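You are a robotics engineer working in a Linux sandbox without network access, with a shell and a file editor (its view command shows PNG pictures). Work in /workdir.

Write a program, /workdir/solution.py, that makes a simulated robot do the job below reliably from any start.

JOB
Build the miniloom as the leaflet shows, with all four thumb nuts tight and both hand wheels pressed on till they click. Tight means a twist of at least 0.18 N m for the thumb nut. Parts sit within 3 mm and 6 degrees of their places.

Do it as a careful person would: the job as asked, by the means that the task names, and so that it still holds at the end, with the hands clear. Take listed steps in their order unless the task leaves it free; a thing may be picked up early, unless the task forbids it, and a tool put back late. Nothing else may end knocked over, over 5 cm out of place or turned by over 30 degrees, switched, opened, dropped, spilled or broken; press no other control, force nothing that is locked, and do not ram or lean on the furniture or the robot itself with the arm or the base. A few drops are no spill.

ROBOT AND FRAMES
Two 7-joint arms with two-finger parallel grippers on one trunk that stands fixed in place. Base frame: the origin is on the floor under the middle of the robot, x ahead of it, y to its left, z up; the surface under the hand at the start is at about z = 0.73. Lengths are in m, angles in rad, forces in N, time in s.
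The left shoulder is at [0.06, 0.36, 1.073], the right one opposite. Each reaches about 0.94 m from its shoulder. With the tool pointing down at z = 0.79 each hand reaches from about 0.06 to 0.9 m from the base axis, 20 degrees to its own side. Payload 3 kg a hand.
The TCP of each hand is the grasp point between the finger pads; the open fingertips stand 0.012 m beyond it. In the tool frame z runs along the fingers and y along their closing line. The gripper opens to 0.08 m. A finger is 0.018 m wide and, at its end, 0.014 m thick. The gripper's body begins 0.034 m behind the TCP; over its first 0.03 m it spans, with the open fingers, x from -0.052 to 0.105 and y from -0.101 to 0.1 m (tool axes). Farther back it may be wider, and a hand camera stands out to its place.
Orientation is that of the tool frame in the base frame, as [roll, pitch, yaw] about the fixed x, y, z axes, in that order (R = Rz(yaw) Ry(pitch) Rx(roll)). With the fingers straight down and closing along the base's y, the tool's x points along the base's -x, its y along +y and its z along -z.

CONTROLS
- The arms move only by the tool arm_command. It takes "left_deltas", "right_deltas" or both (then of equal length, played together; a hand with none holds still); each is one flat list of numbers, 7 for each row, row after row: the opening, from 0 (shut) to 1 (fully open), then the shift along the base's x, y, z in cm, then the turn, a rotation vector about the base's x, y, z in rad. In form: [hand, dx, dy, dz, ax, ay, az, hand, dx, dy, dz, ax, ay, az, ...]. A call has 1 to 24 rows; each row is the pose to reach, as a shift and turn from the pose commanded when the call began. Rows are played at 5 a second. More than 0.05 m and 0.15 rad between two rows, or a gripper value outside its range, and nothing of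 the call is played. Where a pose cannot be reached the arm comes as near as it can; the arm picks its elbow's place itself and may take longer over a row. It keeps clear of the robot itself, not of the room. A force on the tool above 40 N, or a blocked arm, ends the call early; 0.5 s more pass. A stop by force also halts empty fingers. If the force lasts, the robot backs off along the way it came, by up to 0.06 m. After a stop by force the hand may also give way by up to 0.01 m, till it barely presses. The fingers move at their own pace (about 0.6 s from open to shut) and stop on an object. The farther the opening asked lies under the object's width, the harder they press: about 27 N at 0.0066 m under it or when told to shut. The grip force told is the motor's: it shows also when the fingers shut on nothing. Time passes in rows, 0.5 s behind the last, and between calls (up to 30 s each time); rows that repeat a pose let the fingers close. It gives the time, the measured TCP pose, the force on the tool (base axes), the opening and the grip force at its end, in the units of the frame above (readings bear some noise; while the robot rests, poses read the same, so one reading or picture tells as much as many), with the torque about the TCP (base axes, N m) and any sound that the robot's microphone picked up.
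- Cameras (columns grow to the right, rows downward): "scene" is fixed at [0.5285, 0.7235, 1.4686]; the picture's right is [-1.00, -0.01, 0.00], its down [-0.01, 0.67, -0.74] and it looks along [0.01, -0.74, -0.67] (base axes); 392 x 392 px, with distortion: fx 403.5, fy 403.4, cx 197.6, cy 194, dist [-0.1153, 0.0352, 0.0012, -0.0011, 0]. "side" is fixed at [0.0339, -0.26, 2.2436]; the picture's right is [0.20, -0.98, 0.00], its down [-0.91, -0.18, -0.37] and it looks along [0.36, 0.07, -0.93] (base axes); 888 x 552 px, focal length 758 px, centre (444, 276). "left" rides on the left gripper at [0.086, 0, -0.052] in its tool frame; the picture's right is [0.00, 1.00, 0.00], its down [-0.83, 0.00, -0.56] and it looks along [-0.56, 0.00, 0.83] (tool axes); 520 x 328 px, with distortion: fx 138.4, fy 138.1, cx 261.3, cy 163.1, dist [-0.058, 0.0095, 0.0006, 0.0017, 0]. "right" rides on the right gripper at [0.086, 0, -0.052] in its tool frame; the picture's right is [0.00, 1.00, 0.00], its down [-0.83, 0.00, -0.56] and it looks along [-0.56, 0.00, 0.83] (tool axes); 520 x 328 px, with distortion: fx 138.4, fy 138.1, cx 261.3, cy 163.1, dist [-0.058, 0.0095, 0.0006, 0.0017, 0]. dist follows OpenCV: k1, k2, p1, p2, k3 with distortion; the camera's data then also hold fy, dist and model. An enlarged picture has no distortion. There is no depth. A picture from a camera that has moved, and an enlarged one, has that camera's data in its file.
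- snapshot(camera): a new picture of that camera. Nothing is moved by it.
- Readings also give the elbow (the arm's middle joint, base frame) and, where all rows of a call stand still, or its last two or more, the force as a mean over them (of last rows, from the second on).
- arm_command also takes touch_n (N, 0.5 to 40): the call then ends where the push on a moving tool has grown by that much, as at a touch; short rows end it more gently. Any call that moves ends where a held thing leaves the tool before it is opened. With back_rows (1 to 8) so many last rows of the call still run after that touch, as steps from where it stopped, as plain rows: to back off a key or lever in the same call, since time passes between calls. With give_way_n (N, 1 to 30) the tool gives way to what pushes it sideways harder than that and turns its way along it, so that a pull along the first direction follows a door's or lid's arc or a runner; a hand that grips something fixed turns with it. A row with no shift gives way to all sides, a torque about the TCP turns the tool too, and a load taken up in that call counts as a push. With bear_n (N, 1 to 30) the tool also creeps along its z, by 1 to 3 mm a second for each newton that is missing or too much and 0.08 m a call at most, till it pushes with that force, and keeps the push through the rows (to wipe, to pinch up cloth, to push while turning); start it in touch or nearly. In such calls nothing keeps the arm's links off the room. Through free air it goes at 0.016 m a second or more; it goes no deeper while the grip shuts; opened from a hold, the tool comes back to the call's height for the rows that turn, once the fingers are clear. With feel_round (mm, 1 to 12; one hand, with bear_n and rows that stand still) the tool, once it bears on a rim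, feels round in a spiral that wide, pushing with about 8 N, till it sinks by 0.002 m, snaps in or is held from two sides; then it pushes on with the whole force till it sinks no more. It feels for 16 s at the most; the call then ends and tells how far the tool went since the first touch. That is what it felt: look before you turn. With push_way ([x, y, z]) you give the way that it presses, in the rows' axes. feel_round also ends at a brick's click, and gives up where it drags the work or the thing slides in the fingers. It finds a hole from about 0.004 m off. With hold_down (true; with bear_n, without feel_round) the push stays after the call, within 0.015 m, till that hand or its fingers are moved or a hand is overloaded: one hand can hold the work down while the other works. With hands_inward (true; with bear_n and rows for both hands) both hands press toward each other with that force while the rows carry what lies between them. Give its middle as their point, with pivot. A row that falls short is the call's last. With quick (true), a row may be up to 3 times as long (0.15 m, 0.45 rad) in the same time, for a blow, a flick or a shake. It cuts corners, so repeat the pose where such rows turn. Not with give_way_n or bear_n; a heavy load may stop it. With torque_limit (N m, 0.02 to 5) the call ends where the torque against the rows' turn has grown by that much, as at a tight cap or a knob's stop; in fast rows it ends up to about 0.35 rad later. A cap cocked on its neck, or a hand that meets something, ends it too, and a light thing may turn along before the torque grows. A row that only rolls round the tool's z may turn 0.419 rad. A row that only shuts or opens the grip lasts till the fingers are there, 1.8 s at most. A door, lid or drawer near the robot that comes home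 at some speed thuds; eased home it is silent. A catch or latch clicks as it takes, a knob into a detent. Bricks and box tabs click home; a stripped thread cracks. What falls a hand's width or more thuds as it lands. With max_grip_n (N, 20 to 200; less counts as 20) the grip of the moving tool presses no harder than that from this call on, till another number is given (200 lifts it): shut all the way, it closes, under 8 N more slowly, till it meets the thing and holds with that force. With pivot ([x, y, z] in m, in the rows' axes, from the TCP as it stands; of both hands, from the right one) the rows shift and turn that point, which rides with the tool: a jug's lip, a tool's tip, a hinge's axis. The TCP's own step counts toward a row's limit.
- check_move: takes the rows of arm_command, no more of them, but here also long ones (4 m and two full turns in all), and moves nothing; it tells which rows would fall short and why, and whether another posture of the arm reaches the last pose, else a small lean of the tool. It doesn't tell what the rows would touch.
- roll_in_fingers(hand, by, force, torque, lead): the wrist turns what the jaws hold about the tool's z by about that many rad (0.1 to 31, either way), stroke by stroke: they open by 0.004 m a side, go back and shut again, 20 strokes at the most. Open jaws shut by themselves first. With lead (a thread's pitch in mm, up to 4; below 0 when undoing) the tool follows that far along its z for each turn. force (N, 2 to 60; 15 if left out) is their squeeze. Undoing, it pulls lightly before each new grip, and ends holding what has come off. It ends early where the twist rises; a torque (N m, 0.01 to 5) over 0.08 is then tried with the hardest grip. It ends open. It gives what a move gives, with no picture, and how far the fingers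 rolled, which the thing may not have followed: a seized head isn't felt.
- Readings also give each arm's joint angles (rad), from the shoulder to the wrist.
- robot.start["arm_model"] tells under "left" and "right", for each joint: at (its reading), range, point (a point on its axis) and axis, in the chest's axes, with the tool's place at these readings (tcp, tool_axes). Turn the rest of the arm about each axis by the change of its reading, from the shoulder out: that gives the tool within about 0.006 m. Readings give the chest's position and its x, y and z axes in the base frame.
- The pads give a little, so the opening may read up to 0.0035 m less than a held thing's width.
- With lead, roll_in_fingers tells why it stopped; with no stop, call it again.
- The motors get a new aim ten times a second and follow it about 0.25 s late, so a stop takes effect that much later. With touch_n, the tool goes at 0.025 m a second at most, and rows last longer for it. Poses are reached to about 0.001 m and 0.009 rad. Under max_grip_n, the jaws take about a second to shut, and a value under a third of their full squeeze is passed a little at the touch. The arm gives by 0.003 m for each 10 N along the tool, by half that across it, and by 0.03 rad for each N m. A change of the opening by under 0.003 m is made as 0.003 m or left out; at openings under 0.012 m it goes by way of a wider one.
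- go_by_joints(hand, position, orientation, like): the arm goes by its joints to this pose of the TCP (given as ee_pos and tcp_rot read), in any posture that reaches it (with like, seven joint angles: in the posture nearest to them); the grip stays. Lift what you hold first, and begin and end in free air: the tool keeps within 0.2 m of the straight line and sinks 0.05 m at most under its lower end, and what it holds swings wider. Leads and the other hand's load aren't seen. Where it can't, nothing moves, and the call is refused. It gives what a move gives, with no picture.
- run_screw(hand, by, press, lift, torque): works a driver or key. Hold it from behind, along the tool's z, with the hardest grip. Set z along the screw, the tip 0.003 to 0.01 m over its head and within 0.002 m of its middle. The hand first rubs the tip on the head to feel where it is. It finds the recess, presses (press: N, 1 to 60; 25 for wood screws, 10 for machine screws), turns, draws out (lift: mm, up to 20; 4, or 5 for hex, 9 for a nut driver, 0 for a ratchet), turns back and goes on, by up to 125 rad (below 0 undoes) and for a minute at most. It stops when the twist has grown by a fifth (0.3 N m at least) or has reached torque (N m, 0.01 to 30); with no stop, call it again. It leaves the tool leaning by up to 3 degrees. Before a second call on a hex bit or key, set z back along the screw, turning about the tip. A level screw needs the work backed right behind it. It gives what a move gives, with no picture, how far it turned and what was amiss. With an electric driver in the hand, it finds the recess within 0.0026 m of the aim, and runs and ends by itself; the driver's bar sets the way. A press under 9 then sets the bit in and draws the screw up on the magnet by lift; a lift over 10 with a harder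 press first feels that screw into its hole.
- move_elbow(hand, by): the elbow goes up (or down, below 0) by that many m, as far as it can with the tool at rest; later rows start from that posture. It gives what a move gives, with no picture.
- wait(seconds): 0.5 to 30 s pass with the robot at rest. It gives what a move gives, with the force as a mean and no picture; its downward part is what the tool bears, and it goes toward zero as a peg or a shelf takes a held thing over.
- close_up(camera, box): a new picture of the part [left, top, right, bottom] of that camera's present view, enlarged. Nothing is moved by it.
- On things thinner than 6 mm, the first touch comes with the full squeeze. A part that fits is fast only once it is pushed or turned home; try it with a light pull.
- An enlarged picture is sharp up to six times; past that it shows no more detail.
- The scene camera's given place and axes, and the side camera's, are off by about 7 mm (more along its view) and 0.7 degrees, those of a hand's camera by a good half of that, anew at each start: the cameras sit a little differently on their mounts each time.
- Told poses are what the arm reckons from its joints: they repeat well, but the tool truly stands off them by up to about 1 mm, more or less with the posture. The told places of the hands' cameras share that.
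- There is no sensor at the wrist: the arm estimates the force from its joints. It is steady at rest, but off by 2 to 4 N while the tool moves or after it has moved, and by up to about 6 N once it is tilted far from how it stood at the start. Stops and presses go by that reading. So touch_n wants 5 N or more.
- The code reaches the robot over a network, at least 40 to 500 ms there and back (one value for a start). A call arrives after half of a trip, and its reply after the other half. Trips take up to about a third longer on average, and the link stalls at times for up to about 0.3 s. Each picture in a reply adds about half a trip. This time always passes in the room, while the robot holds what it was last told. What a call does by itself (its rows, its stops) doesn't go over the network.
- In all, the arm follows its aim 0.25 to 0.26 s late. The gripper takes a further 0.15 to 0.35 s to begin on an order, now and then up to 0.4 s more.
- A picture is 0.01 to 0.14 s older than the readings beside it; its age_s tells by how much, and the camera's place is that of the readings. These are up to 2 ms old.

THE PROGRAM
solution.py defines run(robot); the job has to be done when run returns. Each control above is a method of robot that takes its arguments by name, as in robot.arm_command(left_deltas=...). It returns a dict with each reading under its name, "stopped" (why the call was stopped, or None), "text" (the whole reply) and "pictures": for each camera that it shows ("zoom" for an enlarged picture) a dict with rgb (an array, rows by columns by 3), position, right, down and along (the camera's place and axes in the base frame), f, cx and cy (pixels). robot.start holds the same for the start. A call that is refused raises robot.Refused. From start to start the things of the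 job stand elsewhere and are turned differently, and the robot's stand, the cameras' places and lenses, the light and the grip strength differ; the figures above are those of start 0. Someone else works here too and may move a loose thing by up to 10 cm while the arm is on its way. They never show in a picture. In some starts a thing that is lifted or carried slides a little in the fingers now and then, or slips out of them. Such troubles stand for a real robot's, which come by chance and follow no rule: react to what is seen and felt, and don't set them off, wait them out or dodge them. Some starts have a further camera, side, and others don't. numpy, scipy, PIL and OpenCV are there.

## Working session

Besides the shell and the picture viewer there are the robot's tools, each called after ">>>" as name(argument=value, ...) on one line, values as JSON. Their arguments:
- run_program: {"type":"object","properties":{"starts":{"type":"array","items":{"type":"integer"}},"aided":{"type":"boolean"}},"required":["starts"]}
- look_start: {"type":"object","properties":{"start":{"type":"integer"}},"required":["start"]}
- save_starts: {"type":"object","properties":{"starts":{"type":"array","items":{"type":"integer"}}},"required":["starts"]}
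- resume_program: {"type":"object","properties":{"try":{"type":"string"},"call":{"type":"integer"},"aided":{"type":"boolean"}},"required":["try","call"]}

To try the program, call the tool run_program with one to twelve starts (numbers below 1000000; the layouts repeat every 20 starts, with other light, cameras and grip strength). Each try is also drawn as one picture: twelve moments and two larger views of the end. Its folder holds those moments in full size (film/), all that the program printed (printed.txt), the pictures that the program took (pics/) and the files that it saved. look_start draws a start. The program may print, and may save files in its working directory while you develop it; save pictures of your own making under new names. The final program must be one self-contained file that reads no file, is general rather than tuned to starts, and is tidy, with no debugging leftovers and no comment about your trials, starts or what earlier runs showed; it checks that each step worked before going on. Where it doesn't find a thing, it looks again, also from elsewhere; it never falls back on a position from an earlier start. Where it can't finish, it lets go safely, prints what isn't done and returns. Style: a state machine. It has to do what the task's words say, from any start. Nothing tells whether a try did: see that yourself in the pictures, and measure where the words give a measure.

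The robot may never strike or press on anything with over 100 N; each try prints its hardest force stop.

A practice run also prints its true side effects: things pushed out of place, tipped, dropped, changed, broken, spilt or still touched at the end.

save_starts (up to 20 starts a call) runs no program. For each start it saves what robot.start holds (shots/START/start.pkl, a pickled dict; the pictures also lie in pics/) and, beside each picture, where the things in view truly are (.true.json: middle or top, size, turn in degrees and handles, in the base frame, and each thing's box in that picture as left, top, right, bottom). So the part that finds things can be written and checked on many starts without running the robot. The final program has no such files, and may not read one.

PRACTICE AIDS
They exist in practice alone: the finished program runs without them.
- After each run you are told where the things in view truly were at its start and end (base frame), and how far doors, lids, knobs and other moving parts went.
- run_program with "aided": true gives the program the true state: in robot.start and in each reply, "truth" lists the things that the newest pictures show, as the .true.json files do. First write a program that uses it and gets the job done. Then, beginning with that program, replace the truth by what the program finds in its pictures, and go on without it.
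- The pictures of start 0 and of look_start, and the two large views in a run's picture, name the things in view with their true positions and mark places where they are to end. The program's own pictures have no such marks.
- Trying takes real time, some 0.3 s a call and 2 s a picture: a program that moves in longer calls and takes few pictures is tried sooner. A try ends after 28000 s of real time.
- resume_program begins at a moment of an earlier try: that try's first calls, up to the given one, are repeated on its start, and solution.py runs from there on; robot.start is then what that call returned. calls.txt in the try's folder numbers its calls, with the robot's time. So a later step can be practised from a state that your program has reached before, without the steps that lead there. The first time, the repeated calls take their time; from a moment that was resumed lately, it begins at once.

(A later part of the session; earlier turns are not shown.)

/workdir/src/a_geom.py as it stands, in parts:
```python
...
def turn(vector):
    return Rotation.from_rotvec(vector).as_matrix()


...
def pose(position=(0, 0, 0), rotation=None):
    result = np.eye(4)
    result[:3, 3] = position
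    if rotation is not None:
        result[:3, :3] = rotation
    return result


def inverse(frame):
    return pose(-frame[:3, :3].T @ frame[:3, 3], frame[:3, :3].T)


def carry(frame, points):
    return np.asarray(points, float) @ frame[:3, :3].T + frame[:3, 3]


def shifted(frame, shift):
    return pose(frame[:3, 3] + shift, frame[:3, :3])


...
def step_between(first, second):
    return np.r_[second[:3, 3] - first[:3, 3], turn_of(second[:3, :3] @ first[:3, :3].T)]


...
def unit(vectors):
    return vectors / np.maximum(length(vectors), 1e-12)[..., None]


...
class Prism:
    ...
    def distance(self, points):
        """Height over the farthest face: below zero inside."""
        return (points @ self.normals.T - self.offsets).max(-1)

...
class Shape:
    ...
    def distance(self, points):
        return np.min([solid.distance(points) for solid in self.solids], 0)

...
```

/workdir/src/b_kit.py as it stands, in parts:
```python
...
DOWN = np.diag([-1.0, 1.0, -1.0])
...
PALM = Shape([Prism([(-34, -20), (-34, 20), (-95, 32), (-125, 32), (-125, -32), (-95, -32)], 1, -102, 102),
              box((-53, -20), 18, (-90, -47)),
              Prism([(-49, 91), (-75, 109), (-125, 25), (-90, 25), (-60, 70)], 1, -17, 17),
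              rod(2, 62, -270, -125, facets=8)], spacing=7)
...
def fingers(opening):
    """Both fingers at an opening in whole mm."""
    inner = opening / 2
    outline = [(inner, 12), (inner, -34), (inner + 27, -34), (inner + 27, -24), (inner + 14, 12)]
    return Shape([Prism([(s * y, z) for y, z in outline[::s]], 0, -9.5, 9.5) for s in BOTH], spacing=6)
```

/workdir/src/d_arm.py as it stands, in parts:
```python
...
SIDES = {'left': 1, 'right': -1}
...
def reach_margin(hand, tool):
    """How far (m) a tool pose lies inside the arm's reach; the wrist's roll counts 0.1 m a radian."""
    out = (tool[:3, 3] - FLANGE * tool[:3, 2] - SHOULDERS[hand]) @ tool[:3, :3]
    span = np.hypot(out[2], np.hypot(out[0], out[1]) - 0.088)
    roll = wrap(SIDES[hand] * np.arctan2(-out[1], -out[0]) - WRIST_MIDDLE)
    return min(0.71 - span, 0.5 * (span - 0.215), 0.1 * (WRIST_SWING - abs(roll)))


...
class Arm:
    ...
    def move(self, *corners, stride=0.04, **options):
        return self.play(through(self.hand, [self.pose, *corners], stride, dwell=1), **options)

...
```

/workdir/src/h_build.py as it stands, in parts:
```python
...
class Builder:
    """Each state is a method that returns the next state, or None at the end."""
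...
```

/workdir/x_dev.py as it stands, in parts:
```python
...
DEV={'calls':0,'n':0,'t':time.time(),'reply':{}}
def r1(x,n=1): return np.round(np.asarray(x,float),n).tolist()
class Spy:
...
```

```bash
cd /workdir && cat src/h_build*
```

```text
# ---------------------------------------------------------------- the job, as a state machine

AHEAD = (120, 0, 400, 176)
WIDE = (50, 0, 470, 270)
ALONG = (130, 0, 390, 260)
TOUCH, FIRM_PUSH = 8, 31
TIGHT, THREAD_PITCH, STROKE = 0.21, 1.0, 2.4


class Mishap(Exception):
    """A step did not work; the machine recovers and plans anew."""


class Builder:
    """Each state is a method that returns the next state, or None at the end."""

    def __init__(self, robot):
        self.robot = robot
        self.arms = {hand: Arm(robot, hand) for hand in SIDES}
        self.arm = self.bench = self.planner = self.job = None
        self.held, self.braced = None, False
        self.last_seen, self.searches = None, 0
        self.views = []
        self.entries, self.attempts, self.mishaps, self.transfers = [], 0, 0, 0

    def run(self):
        state = self.find_plate
        while state:
            state = self.step(state)

    def step(self, state):
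        try:
            return state()
        except (Mishap, self.robot.Refused) as mishap:
            print(f'{state.__name__}: {mishap}')
            self.mishaps += 1
            return self.recover

    # -- helpers

    def route(self, arm, start, goal, held=None):
        part = None if held is None else self.job.part
        load = [] if held is None else [carry(held, part.shape.skin)]
        return Relief(self.bench.bodies(part)).route(arm.hand, start, goal, load)

    def travel(self, arm, goal, held=None):
        corners = self.route(arm, arm.pose, goal, held) if self.bench else [goal, goal]
        if corners is None:
            raise Mishap('no way leads there')
        self.follow(arm, corners, 0.045 if held is None else 0.03)

    def follow(self, arm, corners, stride):
        self.go(arm, *corners[:-1], stride=stride)
        arm.straighten()
        if length(corners[-1][:3, 3] - arm.pose[:3, 3]) > 3 * MM:
            self.go(arm, corners[-1], stride=stride)

    @staticmethod
    def go(arm, *corners, **options):
        stopped = arm.move(*corners, **options)
        if stopped:
            raise Mishap(stopped)

    def park(self, arm):
        if length(arm.pose[:3, 3] - PARKED[arm.hand][:3, 3]) > 0.03:
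            self.travel(arm, PARKED[arm.hand])

    def take_arm(self, hand):
        self.park(self.arms['left' if hand == 'right' else 'right'])
        self.arm = self.arms[hand]
        return self.arm

    def view_from(self, hand, eye, rotation=DOWN):
        """A view from that place, or from as near to it as the arm reaches."""
        arm, tool = self.take_arm(hand), pose(eye, rotation) @ at(-86, 0, 52)
        ease = SHOULDERS[hand] + 0.45 * X - tool[:3, 3]
        choices = [shifted(tool, share * ease) for share in np.linspace(0, 1, 30)]
        self.travel(arm, next((choice for choice in choices if reach_margin(hand, choice) > 0.015
                               and self.route(arm, arm.pose, choice)), choices[-1]))
        return arm.look(window=AHEAD)

    def goal(self, short=0.0):
        """The tool pose that holds the part so many mm short of its place."""
        target = self.job.target
        frame = target.frame if target.seat is None else self.bench.plate.frame @ target.seat
        return shifted(frame, way_out(self.job.kind, frame) * short * MM) @ inverse(self.held)

    def outward(self):
        return unit(self.goal(1)[:3, 3] - self.goal()[:3, 3])

    def shortfall(self):
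        """How many mm the held part is still short of its place."""
        return (self.arm.pose[:3, 3] - self.goal()[:3, 3]) @ self.outward() / MM

    def measure(self, spread):
        """Finds the held part in a new picture, and the loom in all those taken since it was last touched."""
        arm, part = self.arm, self.job.part
        self.check_grip()
        part.frame = arm.pose @ self.held
        if self.views and part.kind not in LONG_GRIPS:
            view = arm.look(np.vstack([part.corners + 0.02 * way for way in (X, -X, Y, -Y, -2 * Z)]))
        else:
            view = arm.look(window=ALONG if self.views else WIDE)
        if part.kind != 'nut':
            self.held = fit_held(part, self.held, arm.pose, [view], self.bench.fitted).frame
        view.blockers.append((part.shape, arm.pose @ self.held))
        self.views.append(view)
        loom = fit_loom(self.bench, self.views, spread)
        self.bench.move_plate(loom.frame)

    def holding(self):
        return abs(self.arm.width / MM - self.job.grasp.width + 1) < 3.5

    def check_grip(self):
        if not self.holding():
            raise Mishap(f'the {self.job.kind} is not in the fingers')

    # -- getting to know the table

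    def find_plate(self):
        arm = self.take_arm('right')
        for place in ((0.52, -0.06, 1.14), (0.45, -0.2, 1.2), (0.45, 0.1, 1.2)):
            self.travel(arm, pose(place, DOWN))
            found = Search([arm.look()], (0.25, -0.45), (0.9, 0.4)).candidates('base', np.eye(3), TABLE_Z, [], 1)
            if found and found[0][0] > 0.33:
                plate = found[0][1]
                self.bench = Bench(plate if plate[0, 0] > 0 else plate @ at(0, 0, 0, 180))
                return self.calibrate
        return self.finish

    def calibrate(self):
        plate, plates = self.bench.plate.frame, []
        for hand in ('right', 'left'):
            views = []
            for yaw, tilt in ((-1.4, 0), (0, 0.25), (0, -0.3), (0.9, 0)):
                swing = turn(Z * yaw * SIDES[hand]) @ turn(Y * tilt)
                views.append(self.view_from(hand, plate[:3, 3] + swing @ (-0.06, 0, 0.25), swing @ DOWN))
            starts = [shifted(plate, 0.012 * way) for way in (0 * X, X, -X, Y, -Y)]
            agreement, self.arm.mount, plate = max((fit_mount(views, start) for start in starts), key=lambda found: found[0])
            if agreement < 0.6:
                raise Mishap('the plate does not look the same from all sides')
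            plates.append(plate)
        self.bench = Bench(nudged(plates[0], step_between(*plates) / 2))
        self.planner = Planner(self.bench)
        return self.survey

    def sweep(self, shift):
        views = []
        for row, y in enumerate((0.42, 0.2, -0.03, -0.27, -0.5)):
            for x, skew in ((-0.13, -0.04), (0.07, 0.04))[::BOTH[row % 2]]:
                eye = self.bench.origin[:3, 3] + (x, y + skew, 0.34) + shift
                views.append(self.view_from('left' if y > 0 else 'right', eye))
        return views

    def survey(self):
        bench = self.bench
        views = self.sweep(np.zeros(3))
        bench.fixed.append(find_leaflet(views, bench.origin))
        for kind, place in RESTING:
            sure, frame = locate(kind, bench.origin @ place, views, bench.bodies(), 4)
            if sure > 0.3:
                bench.loose.append(Body(kind, frame))
        find_parts(bench, views, -np.inf, np.inf)
        return self.plan

    def search(self):
        """Looks for missing parts: round the place of their loss, then all over, from new places each time."""
        bench = self.bench
        self.searches += 1
        if self.searches > 4:
            return self.finish
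        if self.last_seen is None or self.searches > 1:
            angle = 2.1 * self.searches
            find_parts(bench, self.sweep(np.array([0.04 * np.sin(angle), 0.08 * np.cos(angle), -0.04])), -np.inf, np.inf)
            return self.plan
        centre, views = np.r_[self.last_seen[:2], TABLE_Z], []
        for offset in ((-0.1, -0.07, 0.3), (0, 0, 0.28), (-0.1, 0.07, 0.3)):
            tool = pose(centre + offset, DOWN) @ at(-86, 0, 52)
            hand = max(SIDES, key=lambda hand: min(reach_margin(hand, tool), 0.03) + 0.01 * (hand == self.arm.hand))
            views.append(self.view_from(hand, centre + offset))
        find_parts(bench, views, centre[:2] - 0.3, centre[:2] + 0.3)
        return self.plan

    def recover(self):
        arm = self.arm
        if self.mishaps > 12:
            return None
        if self.held is not None:
            if self.holding():
                return None
            self.bench.loose.remove(self.job.part)
            self.held, self.last_seen = None, arm.pose[:3, 3]
        arm.move(shifted(arm.pose, 0.06 * Z), stride=0.015)
        arm.grip(0.04)
        return self.plan

    # -- one transfer

    def plan(self):
        kind = self.bench.next_kind()
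        if kind is None:
            return self.finish
        if any(self.bench.unfound(other) for other in SEATS):
            return self.search
        self.last_seen, self.searches = None, 0
        self.job = self.planner.next_transfer(kind)
        return self.approach if self.job else self.finish

    def approach(self):
        job = self.job
        arm = self.take_arm(job.hand)
        pick, place = (site.frame @ job.grasp.tool for site in (job.source, job.target))
        above = shifted(pick, 0.07 * Z)
        there = self.route(arm, arm.pose, above)
        if not there or not arm.can_follow(there + [pick]):
            self.planner.bar(job.hand, pick)
            return self.plan
        onward = self.route(arm, pick, place, inverse(job.grasp.tool))
        if not onward or not arm.can_follow(there + onward):
            self.planner.bar(job.hand, place)
            return self.plan
        arm.opening = job.source.opening(job.grasp)
        self.follow(arm, there, 0.045)
        return self.inspect

    def inspect(self):
        job, part, bench = self.job, self.job.part, self.bench
        views = [self.arm.look(window=WIDE)]
        if job.kind not in LONG_GRIPS:
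            views.append(self.arm.look(part.corners))
        sure, frame = locate(part.kind, part.frame, views, bench.bodies(part), 5)
        if sure < 0.35:
            bench.loose.remove(part)
            self.last_seen = part.centre
            return self.search
        part.frame = frame if part.kind != 'nut' else pose(frame[:3, 3], part.frame[:3, :3])
        if self.planner.source(part).gaps(job.grasp).min() < -1 * MM:
            return self.plan
        return self.grasp

    def grasp(self):
        job, arm = self.job, self.arm
        tool = job.part.frame @ job.grasp.tool
        arm.move(shifted(tool, 0.06 * Z), shifted(tool, 0.025 * Z), stride=0.005, touch_n=TOUCH) \
            or arm.move(shifted(tool, 0.021 * Z), tool, stride=0.005, touch_n=TOUCH)
        if arm.pose[2, 3] - tool[2, 3] > 3 * MM:
            self.planner.bar(job.hand, tool)
            raise Mishap(f'the hand touched something over the {job.kind}')
        centred = (job.kind == 'nut', True, False)
        self.held = shifted(inverse(job.grasp.tool), np.where(centred, 0, carry(inverse(arm.pose), tool[:3, 3])))
        arm.grip(0)
        self.check_grip()
        return self.slide if job.kind == 'heddle' and job.target.seat is None else self.lift

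    def slide(self):
        arm = self.arm
        shift = self.job.target.frame[:3, 3] - self.job.source.frame[:3, 3]
        along = self.job.part.frame[:3, 0]
        end = shifted(arm.pose, along * (along @ shift))
        self.go(arm, shifted(arm.pose, 3 * MM * Z), shifted(end, 3 * MM * Z), end, stride=0.008)
        return self.release

    def lift(self):
        job, arm = self.job, self.arm
        self.go(arm, shifted(arm.pose, 0.02 * way_out(job.kind, job.part.frame)), stride=0.005)
        self.check_grip()
        return self.carry

    def carry(self):
        job = self.job
        if job.target.seat is None:
            self.travel(self.arm, self.goal(40), self.held)
            return self.set_down
        self.entries, self.attempts, self.arm.sounds = list(ENTRIES[job.kind]), 0, ''
        return self.sight

    def sight(self):
        """Hovers beside the seat, so that the part does not hide it."""
        hover = self.goal(self.entries[0] + 22)
        side = hover[:3, 1] * np.sign(hover[:3, 1] @ (self.bench.plate.centre - hover[:3, 3]))
        self.travel(self.arm, shifted(hover, side * {'frame': 0.04, 'keeper': 0.025, 'rail': 0.03}.get(self.job.kind, 0)),
                    self.held)
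        self.views = []
        self.measure(6)
        return self.brace if self.job.kind == 'wheel' and not self.braced else self.align

    def brace(self):
        """The left hand takes hold of the left side of the loom, opposite the wheel's seat."""
        left = self.arms['left']
        hold = levelled(self.bench.plate.frame) @ at(np.sign(self.job.target.seat[0, 3]) * 46, 90, 63) @ pose(rotation=DOWN)
        left.opening = 0.034
        self.travel(left, shifted(hold, 0.035 * Z))
        self.braced = True
        self.go(left, hold, stride=0.005, touch_n=TOUCH)
        left.grip(0)
        if abs(left.width - 0.016) > 0.004:
            raise Mishap('the left hand has no hold on the loom')
        self.views = []
        return self.align

    def unbrace(self):
        left = self.arms['left']
        if self.braced:
            left.grip(0.034)
            left.move(shifted(left.pose, 0.07 * Z))
            self.braced = False

    def set_down(self):
        self.arm.move(self.goal(-1), stride=0.005, touch_n=TOUCH)
        self.check_grip()
        return self.release

    def align(self):
        self.go(self.arm, self.goal(self.entries[0] + 15), self.goal(self.entries[0] + 5), stride=0.005)
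        self.measure(2.5)
        return self.insert

    def insert(self):
        arm, kind, entry = self.arm, self.job.kind, self.entries[0]
        depth = self.entries[1] + 5 if self.entries[1:] else -2
        enough = max(depth, 0) + {'nut': 9.5, 'wheel': 4}.get(kind, 3)
        arm.move(self.goal(entry + 2.5), stride=0.003, touch_n=TOUCH)
        arm.move(self.goal(entry + 2), self.goal(depth), stride=0.003, touch_n=TOUCH)
        before = np.inf
        while enough < self.shortfall() < before - 2 and self.holding():
            before = self.shortfall()
            arm.play([arm.pose] * 3, bear_n=TOUCH, feel_round=3, push_way=(-self.outward()).tolist())
        self.check_grip()
        if self.shortfall() < enough:
            self.entries.pop(0)
            self.attempts, self.proofs, self.height = 0, 0, self.shortfall()
            return self.align if self.entries else {'nut': self.screw, 'wheel': self.press}.get(kind, self.release)
        self.attempts += 1
        if self.attempts > 2:
            raise Mishap(f'the {self.job.kind} does not go in')
        self.go(arm, shifted(arm.pose, self.outward() * (entry + 10 - self.shortfall()) * MM), stride=0.005)
        self.views = []
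        self.measure(5)
        return self.align

    def screw(self):
        """One stroke of the wrist. A nut is tight once it has twice withstood the twist and then held against the hand."""
        arm = self.arm
        arm.grip(0)
        withstood = (self.height < 2 or self.attempts > 8) and arm.twist(0.7, swing=0.035, torque_limit=TIGHT)
        angle = min(STROKE - arm.roll, 0.8 if withstood else np.inf)
        arm.twist(angle, 0.8 * MM, 0.06 if withstood else 0.41)
        self.height = max(self.height - THREAD_PITCH * angle / (2 * np.pi), 0.3)
        borne = arm.torque[2]
        arm.grip(0.037)
        self.proofs += bool(withstood) and borne - arm.torque[2] > 0.08
        self.attempts += 1
        if self.proofs == 2:
            return self.release
        if self.attempts > 22:
            raise Mishap('the nut does not come tight')
        return self.regrip

    def regrip(self):
        """Turns the open hand back and sees how far the nut has come."""
        arm, nut = self.arm, self.job.part
        if arm.roll > STROKE - 1.5:
            arm.twist(-STROKE - arm.roll)
        nut.frame = self.goal(self.height) @ self.held
        if self.attempts % 2:
            view = arm.look(carry(nut.frame, 2 * nut.shape.corners))
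            found = fit([(nut.shape, ALONE)], nut.frame, [view], [], (0.3, 0.3, 4, 0.1, 0.1, 0.1), (4, 3, 2, 1, 1))
            if found.quality > 0.5:
                self.height = max(self.height + 0.7 * (found.frame[2, 3] - nut.frame[2, 3]) / MM, 0.3)
        above = self.goal(self.height) @ self.held @ self.job.grasp.tool
        arm.play([pose(above[:3, 3], turn(Z * lean_and_yaw(arm.hand, arm.pose)[1]) @ DOWN)])
        return self.screw

    def press(self):
        """Pushes the wheel along its axle till it clicks; if it does not, again with the shut fingertips."""
        arm, out = self.arm, self.outward()
        while 'snap' not in arm.sounds and arm.force @ out < FIRM_PUSH + 2 * self.attempts and self.shortfall() > -30:
            if arm.move(shifted(arm.pose, -2 * MM * out), stride=MM):
                break
        arm.move(shifted(arm.pose, out * (arm.force @ out) * 0.45 * MM), stride=0.003)
        if 'snap' in arm.sounds:
            return self.release
        self.attempts += 1
        if self.attempts > 2:
            raise Mishap('the wheel does not click')
        if self.attempts == 1:
            arm.grip(0.055)
            self.go(arm, shifted(self.goal(25), -0.002 * Z), stride=0.008)
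            arm.grip(0)
            arm.move(shifted(self.goal(-10), -0.002 * Z), stride=0.003, touch_n=TOUCH)
        return self.press

    def release(self):
        job, arm, bench, out = self.job, self.arm, self.bench, self.outward()
        job.part.frame, self.held = job.target.frame, None
        if job.target.seat is not None:
            job.part.seat = job.target.seat
            bench.loose.remove(job.part)
            bench.fitted.append(job.part)
            bench.move_plate(levelled(bench.plate.frame))
        arm.grip(job.target.opening(job.grasp))
        self.go(arm, shifted(arm.pose, 0.015 * out), shifted(arm.pose, 0.015 * out + 0.055 * Z), stride=0.012)
        self.unbrace()
        return self.check

    def check(self):
        part, views = self.job.part, [self.arm.look(window=WIDE)]
        if part.seat is not None:
            self.bench.move_plate(fit_loom(self.bench, views, 6).frame)
        sure, frame = locate(part.kind, part.frame, views, self.bench.bodies(part), 4)
        return self.plan

    def finish(self):
        print('not fitted:', [kind for kind in SEATS for _ in self.bench.free_seats(kind)])
        for arm in self.arms.values():
            self.park(arm)
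        return None


def run(robot):
    Builder(robot).run()
```

```bash
cd /workdir; echo ------; cat x_dev.py; echo ------; cat dev.py; echo -----; cat build.sh res.sh lg.sh ed.py tr.py t_col.py tp.sh
```

```text
------


# ======== dev hooks
import pickle,time,zlib,base64
DEV={'calls':0,'n':0,'t':time.time(),'reply':{}}
def r1(x,n=1): return np.round(np.asarray(x,float),n).tolist()
class Spy:
    def __init__(s,r): s._r=r; s.start=r.start; s.Refused=r.Refused
    def __getattr__(s,n):
        def f(**k):
            DEV['calls']+=1; r=getattr(s._r,n)(**k)
            if n in('close_up','snapshot'): DEV['meta']={a:b for a,b in list(r['pictures'].values())[-1].items() if a!='rgb'}
            if 'time_s' in r: DEV['reply']=r
            if r.get('stopped'): log('   stop:',r['stopped'][:110])
            if 'feel_round' in k: log('   feel:',' | '.join(l for l in r['text'].split('\n') if not l.startswith(('left','right_','time_s','chest','right joints')))[:400])
            if r.get('stopped') and DEV['B'].held is not None: log('      at',r1((np.array(r[DEV['B'].arm.hand+'_ee_pos'])-DEV['B'].goal()[:3,3])*1e3))
            if 'out of reach' in r['text']: log('   reach:',[l for l in r['text'].split('\n') if 'out of reach' in l][0][:250])
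            if n=='check_move' and 'fall short' in r['text']: log('   check:',r['text'][:260])
            for l in r['text'].split('\n'):
                if any(w in l for w in ('sound','click','thud','crack','hear')): log('   heard:',l[:200])
            return r
        return f
LOG=open('log.txt','w')
def log(*a): print(*a,file=LOG,flush=True)
def draw(name,views,bodies,others=()):
    ims=[]
    for v in views:
        s=min(780/v.rgb.shape[1],492/v.rgb.shape[0]); im=cv2.resize(v.rgb[...,::-1].astype(np.uint8),None,fx=s,fy=s,interpolation=cv2.INTER_CUBIC)
        bl=v.blockers; v.blockers=bl[:2]; bs=bl[2:]+bodies
        for i,(sh,T) in enumerate(bs):
            e=Edges(v,sh,T,[b for k,b in enumerate(bs) if k!=i]+list(others))
            for p,o in zip(v.project(carry(T,sh.points[e.index]))[0],e.outline): cv2.circle(im,tuple(int(x) for x in ((p+.5)*s-.5)*16),14,((255,0,255) if i==0 else (255,0,0)) if o else (255,255,0),-1,cv2.LINE_AA,4)
        v.blockers=bl; c=np.zeros((492,780,3),np.uint8); c[:im.shape[0],:im.shape[1]]=im[:492,:780]; ims.append(c)
    cv2.imwrite(f"o{DEV['calls']:03d}_{name}.jpg",np.hstack(ims))
_locate,_fit_held,_fit_loom,_step=locate,fit_held,fit_loom,Builder.step
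def locate(kind,frame,views,others,spread):
    s,F=_locate(kind,frame,views,others,spread)
    if len(views)<3:
        log('   locate',kind,r1(s,2),r1(step_between(frame,F)*1e3))
        if kind==DEV['B'].job.kind or s<.35: draw(kind,views,[(SHAPES[kind],F)],others)
    else: DEV.setdefault('sure',{})[F.tobytes()]=s
    return s,F
def fit_held(part,held,tool,views,others):
    F=_fit_held(part,held,tool,views,others); log('   held',r1([F.quality,F.weakest],2),F.count,r1(step_between(held,F.frame)*1e3)); return F
def fit_loom(bench,views,spread):
    F=_fit_loom(bench,views,spread); log('   loom',r1([F.quality,F.weakest],2),F.count,r1(step_between(bench.origin,F.frame)*1e3))
    draw('loom',views[-2:],[(bench.plate.shape,F.frame)]+[(p.shape,F.frame@p.seat) for p in bench.fitted]); return F
class Pk(pickle.Pickler):
    def persistent_id(s,o):
        if isinstance(o,Spy): return ('robot',)
        if isinstance(o,type) and globals().get(o.__name__) is o and o.__name__!='Rotation': return ('class',o.__name__)
        if isinstance(o,Shape) and o in SHAPES.values(): return ('shape',next(k for k,v in SHAPES.items() if v is o))
        if isinstance(o,np.ndarray) and o.size>20000: return ('zeros',o.shape)
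def unpk(f,robot):
    class U(pickle.Unpickler):
        def persistent_load(s,p): return robot if p[0]=='robot' else globals()[p[1]] if p[0]=='class' else SHAPES[p[1]] if p[0]=='shape' else np.zeros(p[1],np.float32)
    return U(f).load()
def dstep(B,state):
    n=state.__name__; DEV['B']=B; j=B.job; x=''
    if j:
        for st in (j.source,j.target): st.__dict__.pop('crowd',None)
    with open(f"s{DEV['calls']:03d}.pkl",'wb') as f: Pk(f).dump((B,n))
    if n=='approach':
        g=j.grasp.tool; x=f"== {j.hand} {j.kind} mid {inverse(g)[0,3]*1e3:.0f} pitch {np.degrees(np.arcsin(g[2,0])):.0f} cost {j.cost:.1f} from {r1((j.part.centre-B.bench.origin[:3,3])*1e3,0)} to {r1((j.target.frame[:3,3]-B.bench.origin[:3,3])*1e3,0)} {'ASIDE' if j.target.seat is None else ''}"
    elif B.held is not None and n not in('lift','carry','recover'): x=f"short {B.shortfall():.1f} err {r1(step_between(B.goal(B.shortfall()),B.arm.pose)*1e3)} F {r1(B.arm.force)} w {B.arm.width*1e3:.1f}"
    if n in('screw','regrip','release') and j.kind=='nut': x+=f" h {B.height:.1f} proofs {B.proofs} roll {B.arm.roll:.1f} gf {DEV['reply'][B.arm.hand+'_gripper_force']}"
    if n in('inspect','insert','recover') and hasattr(B.arm,'joints'): x+=f" q {r1(B.arm.joints)}"
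    log(f"{DEV['calls']} t{DEV['reply'].get('time_s',0):.0f} r{time.time()-DEV['t']:.0f} {n}",x)
    if STOP(B,n): return None
    out=_step(B,state)
    if n in('survey','search'): log('   found',*[f"{p.kind}{r1((p.centre-B.bench.origin[:3,3])[:2]*1e3,0)}{DEV.get('sure',{}).get(p.frame.tobytes(),0):.2f}".replace('.0,',',').replace('.0]',']') for p in B.bench.loose+B.bench.fixed[-1:]],'MISSING',[k for k in SEATS if B.bench.unfound(k)])
    return out
Builder.step=dstep
_look=Arm.look
def look(a,*p,**k):
    v=_look(a,*p,**k)
    with open('looks.pkl','ab') as f: pickle.dump((DEV['calls'],DEV['meta'],a.mount,a.pose,a.width),f)
    return v
Arm.look=look
def STOP(B,n): return False
RESUME=None
def EXP(B,n): return getattr(B,n)
def run(robot):
    robot=Spy(robot)
    if RESUME is None: return Builder(robot).run()
    import io
    B,n=unpk(io.BytesIO(zlib.decompress(base64.b64decode(RESUME[1]))),robot); DEV['calls']=RESUME[0]; DEV['B']=B
    state=EXP(B,n)
    while state: state=B.step(state)
def st(B,tag='',a=None):
    r=DEV['reply']; a=a or B.arm; print(tag,f"t{r['time_s']:.0f} r{time.time()-DEV['t']:.0f} short {B.shortfall():.1f} err {r1(step_between(B.goal(B.shortfall()),B.arm.pose)*1e3)} F {r1(a.force)} T {r[a.hand+'_wrist_torque']} w {a.width*1e3:.1f}")
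def txt(): t=DEV['reply']['text']; print('  >>',' | '.join(l for l in t.split('\n') if not l.startswith(('left_','right_','time_s','chest','Waits')))[:700])
------
import glob,json,os,sys
for _f in sorted(glob.glob('/workdir/src/*.py')): exec(compile(open(_f).read(),_f,'exec'))
from mont import mont
def pic(f):
    j=json.load(open(f[:-3]+'json')); j['rgb']=cv2.imread(f)[...,::-1].copy(); return j
def ray(v,px):
    d=np.r_[(np.array(px)-v.centre)/v.focal,1]; return v.camera[:3,:3]@d
def hit(v,px,axis,val):
    d=ray(v,px); return v.eye+d*(val-v.eye[axis])/d[axis]
def overlay(v,bodies,s=2,others=()):
    im=cv2.resize(v.rgb[...,::-1].astype(np.uint8),None,fx=s,fy=s,interpolation=cv2.INTER_CUBIC)
    for i,(sh,T) in enumerate(bodies):
        e=Edges(v,sh,T,[b for k,b in enumerate(bodies) if k!=i]+list(others))
        px=v.project(carry(T,sh.points[e.index]))[0]
        for p,o in zip(px,e.outline): cv2.circle(im,tuple(np.int32(((p+.5)*s-.5)*16)),12,(255,0,255) if o else (255,255,0),-1,cv2.LINE_AA,4)
    return im
def ortho(v,origin,u,w,ur,wr,ppm=4,grid=10):
    a=np.arange(ur[0]*ppm,ur[1]*ppm)/ppm; b=np.arange(wr[1]*ppm,wr[0]*ppm,-1)/ppm
    P=np.array(origin)+MM*(a[None,:,None]*np.array(u)+b[:,None,None]*np.array(w))
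    px,ok=v.project(P); im=(sample(v.rgb,px)*ok[...,None])[...,::-1].astype(np.uint8).copy(); o=im.copy()
    for i,x in enumerate(a):
        if x%grid==0: o[:,i]=255; cv2.putText(im,f'{x:.0f}',(i+1,10),0,0.33,(0,255,255),1) if x%(2*grid)==0 else 0
    for i,x in enumerate(b):
        if x%grid==0: o[i]=255; cv2.putText(im,f'{x:.0f}',(1,i-1),0,0.33,(0,255,255),1)
    return cv2.addWeighted(im,0.8,o,0.2,0)
import pickle
def state(run,call):
    class U(pickle.Unpickler):
        def persistent_load(s,p): return None if p[0]=='robot' else globals()[p[1]] if p[0]=='class' else SHAPES[p[1]] if p[0]=='shape' else np.zeros(p[1],np.float32)
    return U(open(glob.glob(f'/workdir/runs/{run}*/s{call:03d}.pkl')[0],'rb')).load()[0]
def r1(x,n=1): return np.round(np.asarray(x,float),n).tolist()
CAM=pose((.086,0,-.052),np.array([[0,1,0],[-.829,0,-.559],[-.559,0,.829]]).T)
def views_of(run,a,b,B,hands=None):
    d=glob.glob(f'/workdir/runs/{run}*')[0]; out=[]
    if os.path.exists(d+'/looks.pkl'):
        f=open(d+'/looks.pkl','rb'); L=[]
        while f.peek(1): L.append(pickle.load(f))
        J={f:json.load(open(f)) for f in glob.glob(d+'/pics/*.json') if 'true' not in f}
        for n,meta,mount,tool,width in L:
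            if a<n<=b:
                f=min(J,key=lambda f:length(np.subtract(J[f]['position'],meta['position']))+abs(J[f]['cx']-meta['cx'])+abs(J[f].get('age_s',0)-meta.get('age_s',0))+length(np.subtract(J[f]['right'],meta['right'])))
                v=View(pic(f[:-4]+'png'),mount,[(fingers(round(width*1e3)),tool),(PALM_BODY,tool)]); v.n=n; out.append(v)
        return out
    calls=[int(l.split()[0]) for l in open(d+'/calls.txt') if 'close_up' in l or 'snapshot' in l]
    for n,f in zip(calls,sorted(f for f in glob.glob(d+'/pics/*.png') if '/000_' not in f)):
        if a<n<=b:
            v=View(pic(f)); tool=v.told@inverse(CAM); h={'L':'left','R':'right'}[hands[len(out)]]
            v.remount(B.arms[h].mount); v.blockers=[(fingers(80),tool),(PALM_BODY,tool)]; v.n=n; out.append(v)
    return out
-----
#!/bin/bash
cd /workdir; cat src/*.py "$@" > solution.py; python3 -m py_compile solution.py
#!/bin/bash
# res.sh RUNDIR CALL [extra files]: build a solution that resumes from a saved state
cd /workdir; python3 -c "
import zlib,base64,sys
print('RESUME=(%d,%r)'%(int('$2'),base64.b64encode(zlib.compress(open('runs/$1/s%03d.pkl'%int('$2'),'rb').read())).decode()))" > /tmp/res.py; shift; shift; ./build.sh x_dev.py /tmp/res.py "$@"
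#!/bin/bash
# lg.sh RUN [from] [to]: condensed log
cd /workdir/runs/$1* ; awk -v a=${2:-0} -v b=${3:-9999} '/^[0-9]/{c=$1} c>=a&&c<=b' log.txt | grep -vE '^[0-9]+ t[0-9]+ r[0-9]+ (plan|grasp|lift|carry|inspect|check|sight|align) ' | sed -E 's/-?0\.0([],])/0\1/g; s/\.0([],])/\1/g; s/, / /g; s/the force on the tool changed by as much.*/touch/' | cut -c1-${W:-170}
def ed(p,*pairs):
    p='/workdir/'+p; s=open(p).read()
    for a,b in zip(pairs[::2],pairs[1::2]):
        assert s.count(a)>=1,('missing',a)
        s=s.replace(a,b)
    open(p,'w').write(s)
def sub(p,start,end,new):
    p='/workdir/'+p; s=open(p).read(); i=s.index(start); j=s.index(end,i+1) if end else len(s)
    open(p,'w').write(s[:i]+new+s[j:])
import json,glob,sys
def truth(s):
    out={}
    for f in glob.glob(f'shots/{s}/pics/*.true.json'):
        for t in json.load(open(f))['things']:
            t=dict(t); t.pop('box',None)
            out[(t['name'],tuple(t.get('centre',t.get('top',[]))))]=t
    return [out[k] for k in sorted(out)]
if __name__=='__main__':
  for s in sys.argv[1:]:
    print('==',s)
    for t in truth(s): print('  ',*t.values())
from dev import *
import pickle
KN={'side frame':'frame','keeper strip':'keeper','cross rail':'rail','loom beam':'beam','heddle block':'block','stretcher':'stretcher','small heddle':'heddle','thumb nut':'nut','hand wheel':'wheel'}
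def true_pose(t):
    k=KN[t['name']]; yaw=t['yaw']+{'frame':90,'keeper':90,'beam':-90,'block':90,'wheel':180}.get(k,0)
    R=turn(Z*np.radians(yaw)); c=SHAPES[k].corners; mid=(c.min(0)+c.max(0))/2
    return k,pose(np.array(t['centre'])-R@mid,R)
def load(f):
    d=pickle.load(open(f,'rb')); M={}
    for h in('right','left'):
        q,M[h],P=fit_mount([View(p) for hh,p,T in d['cal'] if hh==h],pose(d['C']+[.004,-.003,0]))
        d[h]=np.round(step_between(pose(d['C']),P)*1e3,1),np.round(step_between(np.eye(4),M[h])*1e3,1)
    d['views']=[View(p,M[h]) for h,p,T in d['survey']]; d['calviews']=[View(p,M[h]) for h,p,T in d['cal']]
    d['parts']=[true_pose(t) for t in {(t['name'],tuple(t['centre'])):t for t in d['truth']}.values() if t['name'] in KN]
    return d
if __name__=='__main__':
  from collections import defaultdict
  S=defaultdict(list)
  for f in sorted(glob.glob('runs/*/survey.pkl')):
    d=load(f); print(f,*d['right'],*d['left'],len(d['parts']),{t['name'] for t in d['truth']}-set(KN))
    B=[(SHAPES[k],T) for k,T in d['parts']]; out=[]
    for i,(k,T) in enumerate(d['parts']+[('base',pose(d['C']))]+[(k,pose(d['C'])@T) for k,T in RESTS]):
        oth=B[:i]+B[i+1:]
        F=fit([(SHAPES[k],np.eye(4))],T,d['views'],oth,(5,5,.1,.01,.01,3),(4,3,2,1.5))
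        out.append(f"{k[:7]}:{F.quality:.2f}/{F.weakest:.2f}"+(str(np.round(step_between(T,F.frame)[:2]*1e3,1)) if 'rest' in k or k=='wheel' else ''))
        sh=SHAPES[k]; lo,hi=sh.corners.min(0),sh.corners.max(0); P=lo+np.random.rand(600,3)*(hi-lo); P=carry(T,P[sh.distance(P)<-.003][:40])
        for v in d['views']:
            px,ok=v.project(P); ok&=v.unhidden(P,oth)
            if ok.sum()>10: S[k].append(np.median(sample(tints(v),px[ok][None])[0],0))
    if '18' in f or '7/' in f: print(' '.join(out))
  for k,v in S.items(): print(k,len(v),np.round(np.percentile(v,[5,25,50,75,95],axis=0).T,2).tolist())
export OMP_NUM_THREADS=1 OPENBLAS_NUM_THREADS=1; (timeout 500 python3 t_plan.py $(seq 0 9) > /tmp/a 2>&1 &  timeout 500 python3 t_plan.py $(seq 10 19) >/tmp/b 2>&1; wait); cat /tmp/a /tmp/b
```

View /workdir/start0/pics/000_side.png

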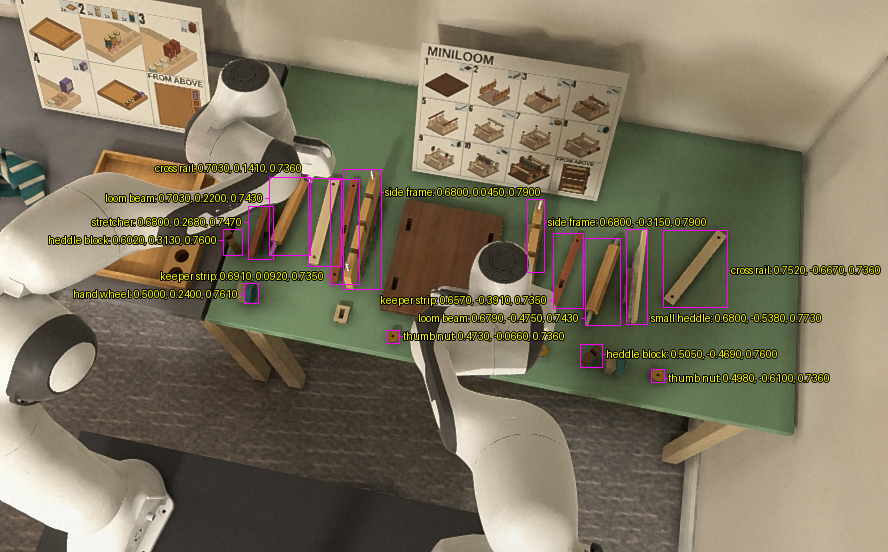

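```bash
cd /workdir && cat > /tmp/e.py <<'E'
def run(robot):
    R=Spy(robot); B=Builder(R); DEV['B']=B; L,Rr=B.arms['left'],B.arms['right']; B.arm=L
    def rep(tag,a,g,s):
        t=DEV['reply']['text']; print(tag,s,r1(step_between(g,a.pose)*1e3,0),'q',r1(a.joints),'F',r1(a.force),'m',r1(reach_margin(a.hand,g),3),f"t{DEV['reply']['time_s']:.0f}",' | '.join(l for l in t.split('\n') if not l.startswith(('left_','right_','time_s','chest','Waits','left joints','right joints')))[:200])
    def mv(tag,a,g,**k): s=a.move(g,**k); rep(tag,a,g,s)
    C=np.array([0.47,0,1.02])
    def tool(h,lean,yaw,p): return pose(p,turn(X*np.radians(-SIDES[h]*lean))@turn(Z*np.radians(yaw))@DOWN)
    back=lambda T,d: shifted(T,-d*T[:3,2])
    mv('L0',L,pose((.47,.3,1.1),DOWN)); mv('R0',Rr,pose((.47,-.3,1.1),DOWN))
    L.opening=Rr.opening=0.035
    for name,(ll,ly,lp),(rl,ry,rp) in (('face',(90,0,0*X),(90,90,0*X)),('V',(45,0,.055*X),(45,180,-.055*X)),('block',(45,90,0*X),(45,-90,.035*unit(np.array([0,-1,1.]))))):
        a,b=tool('left',ll,ly,C+lp),tool('right',rl,ry,C+rp)
        print(name,'gap',r1(min(s.distance(carry(inverse(a)@b,t.skin)).min() for s in(PALM,fingers(35)) for t in(PALM,fingers(35)))*1e3))
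        mv('L',L,back(a,.08)); mv('L',L,a)
        for d in(.1,.04,0): mv(f'R{d}',Rr,back(b,d),stride=0.02 if d<.1 else .04)
        mv('Rb',Rr,back(b,.12)); mv('R0',Rr,pose((.47,-.3,1.1),DOWN)); mv('L0',L,pose((.47,.3,1.1),DOWN))
E
./build.sh x_dev.py /tmp/e.py
```

```text
(no output)
```

>>> run_program(starts=[0])

```text
start 0: the program ran to its end; ended at 67 s after 28 calls; force stops 0; side effects: none; picture: runs/023_start0/film.png
truly, at the start (base frame, m): side frame middle [0.68, 0.045, 0.79], turned -90.0 degrees; keeper strip middle [0.691, 0.092, 0.735], turned -87.0 degrees; cross rail middle [0.703, 0.141, 0.736], turned 1.0 degrees; loom beam middle [0.703, 0.22, 0.743], turned -97.0 degrees; heddle block middle [0.602, 0.313, 0.76], turned -46.0 degrees; side frame middle [0.68, -0.315, 0.79], turned -90.0 degrees; keeper strip middle [0.657, -0.391, 0.735], turned 79.0 degrees; cross rail middle [0.752, -0.667, 0.736], turned 151.0 degrees; loom beam middle [0.679, -0.475, 0.743], turned -101.0 degrees; heddle block middle [0.505, -0.469, 0.76], turned 53.0 degrees; stretcher middle [0.68, 0.268, 0.747], turned 0.0 degrees; small heddle middle [0.68, -0.538, 0.773], turned 0.0 degrees; thumb nut middle [0.473, -0.066, 0.736], turned -161.0 degrees; thumb nut middle [0.481, -0.122, 0.736], turned -179.0 degrees; hand wheel middle [0.5, 0.24, 0.761], turned 90.0 degrees; thumb nut middle [0.498, -0.61, 0.736], turned -148.0 degrees
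truly, at the end (base frame, m): side frame middle [0.68, 0.045, 0.79], turned -90.0 degrees; keeper strip middle [0.691, 0.092, 0.735], turned -87.0 degrees; cross rail middle [0.703, 0.141, 0.736], turned 1.0 degrees; loom beam middle [0.703, 0.22, 0.743], turned -97.0 degrees; heddle block middle [0.602, 0.313, 0.76], turned -46.0 degrees; side frame middle [0.68, -0.315, 0.79], turned -90.0 degrees; keeper strip middle [0.657, -0.391, 0.735], turned 79.0 degrees; cross rail middle [0.752, -0.667, 0.736], turned 151.0 degrees; loom beam middle [0.679, -0.475, 0.743], turned -101.0 degrees; heddle block middle [0.505, -0.469, 0.76], turned 53.0 degrees; stretcher middle [0.68, 0.268, 0.747], turned 0.0 degrees; small heddle middle [0.68, -0.538, 0.773], turned 0.0 degrees; thumb nut middle [0.473, -0.066, 0.736], turned -161.0 degrees; thumb nut middle [0.481, -0.122, 0.736], turned -179.0 degrees; hand wheel middle [0.5, 0.24, 0.761], turned 90.0 degrees; thumb nut middle [0.498, -0.61, 0.736], turned -148.0 degrees
 0.1, -0.5, 2.5, 1.7, 1.5, -2.6] F [-0.1, -0.9, 0.3] m 0.057 t13 
R0.04 None [-1.0, 0.0, -0.0, -0.0, 0.0, -1.0] q [0.7, 0.1, -0.4, 2.5, 1.8, 1.5, -2.6] F [1.1, -0.2, -1.1] m 0.065 t14 
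R0 None [0.0, -0.0, 0.0, -0.0, 0.0, -2.0] q [0.8, 0.1, -0.4, 2.5, 1.9, 1.4, -2.6] F [2.0, -1.4, -0.8] m 0.072 t15 
Rb None [-0.0, -0.0, -0.0, 0.0, -0.0, 5.0] q [0.6, 0.1, -0.5, 2.5, 1.7, 1.6, -2.6] F [0.7, -0.5, 0.8] m 0.056 t17 
R0 None [0.0, 0.0, 0.0, 4.0, -0.0, -2.0] q [0.1, -0.4, 0.0, 2.4, 0.0, 1.1, 0.1] F [0.8, -0.7, -1.2] m 0.093 t21 
L0 None [1.0, 1.0, 0.0, 4.0, -2.0, 7.0] q [0.2, -0.4, -0.0, 2.4, -0.0, 1.1, 0.2] F [1.7, 0.7, -0.9] m 0.093 t24 
V gap 9.5
L None [-1.0, -0.0, -1.0, 2.0, 2.0, -5.0] q [0.5, -0.1, -0.1, 2.3, 1.0, 0.9, -0.2] F [0.8, 2.6, -2.0] m 0.105 t27 
L None [1.0, 0.0, 0.0, -0.0, -2.0, 4.0] q [0.6, 0.1, -0.0, 2.2, 1.1, 0.7, -0.3] F [0.9, 0.4, -1.9] m 0.109 t28 
R0.1 None [-0.0, -0.0, -0.0, 5.0, 2.0, -0.0] q [1.2, -0.6, -0.7, 2.6, 0.6, 0.6, -3.0] F [0.6, 0.0, -1.1] m 0.057 t34 
R0.04 None [0.0, 0.0, -1.0, 0.0, -5.0, 0.0] q [1.5, -0.4, -0.8, 2.6, 0.8, 0.4, -3.2] F [0.0, 2.3, -0.9] m 0.058 t36 
R0 None [-0.0, -0.0, 0.0, 0.0, 5.0, 2.0] q [1.7, -0.3, -0.9, 2.6, 1.0, 0.4, -3.3] F [1.7, -0.8, -0.4] m 0.062 t37 
Rb None [1.0, 0.0, -0.0, -2.0, 2.0, -2.0] q [1.2, -0.6, -0.7, 2.6, 0.5, 0.6, -3.0] F [0.7, 1.9, -0.4] m 0.057 t38 
R0 None [-0.0, 0.0, 0.0, -1.0, 3.0, 0.0] q [0.1, -0.4, 0.0, 2.4, 0.0, 1.1, 0.1] F [2.4, 1.1, -3.0] m 0.093 t45 
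L0 None [-1.0, -0.0, 0.0, -7.0, -4.0, -3.0] q [0.3, -0.4, -0.1, 2.4, -0.0, 1.1, 0.2] F [1.7, -0.7, -0.3] m 0.093 t47 
block gap -8.7
L None [1.0, -1.0, -1.0, -6.0, 4.0, 2.0] q [0.4, -0.2, 0.1, 2.4, 1.1, 0.8, 1.3] F [0.5, 0.9, -3.6] m -0.014 t50 
L None [-0.0, 0.0, -0.0, 3.0, -4.0, -5.0] q [0.5, -0.1, 0.1, 2.4, 1.2, 0.7, 1.2] F [1.2, 0.0, -2.3] m -0.014 t52 
R0.1 None [0.0, 0.0, 0.0, -1.0, -3.0, 3.0] q [0.2, -0.3, 0.2, 2.4, 1.0, 1.0, 1.4] F [1.2, 0.1, -0.4] m -0.014 t55 
R0.04 None [-1.0, -1.0, -0.0, -1.0, -4.0, 1.0] q [0.3, -0.2, 0.2, 2.4, 1.1, 0.8, 1.3] F [0.3, 2.2, -1.9] m -0.014 t57 
R0 None [0.0, 0.0, 1.0, -0.0, 3.0, -10.0] q [0.3, -0.1, 0.3, 2.4, 1.2, 0.8, 1.3] F [1.2, 1.5, 3.5] m -0.014 t58 
Rb None [-0.0, 1.0, -1.0, 2.0, -0.0, 9.0] q [0.2, -0.4, 0.1, 2.4, 1.0, 1.0, 1.4] F [1.6, 1.2, 1.4] m -0.014 t59 
R0 None [1.0, -0.0, 0.0, -1.0, 5.0, -4.0] q [0.1, -0.4, 0.0, 2.4, 0.0, 1.1, 0.1] F [1.4, 1.1, -2.9] m 0.093 t63 
L0 None [0.0, 1.0, 1.0, 4.0, 3.0, 0.0] q [0.2, -0.4, -0.1, 2.4, -0.0, 1.1, 0.2] F [2.3, 0.2, -2.0] m 0.093 t67
```

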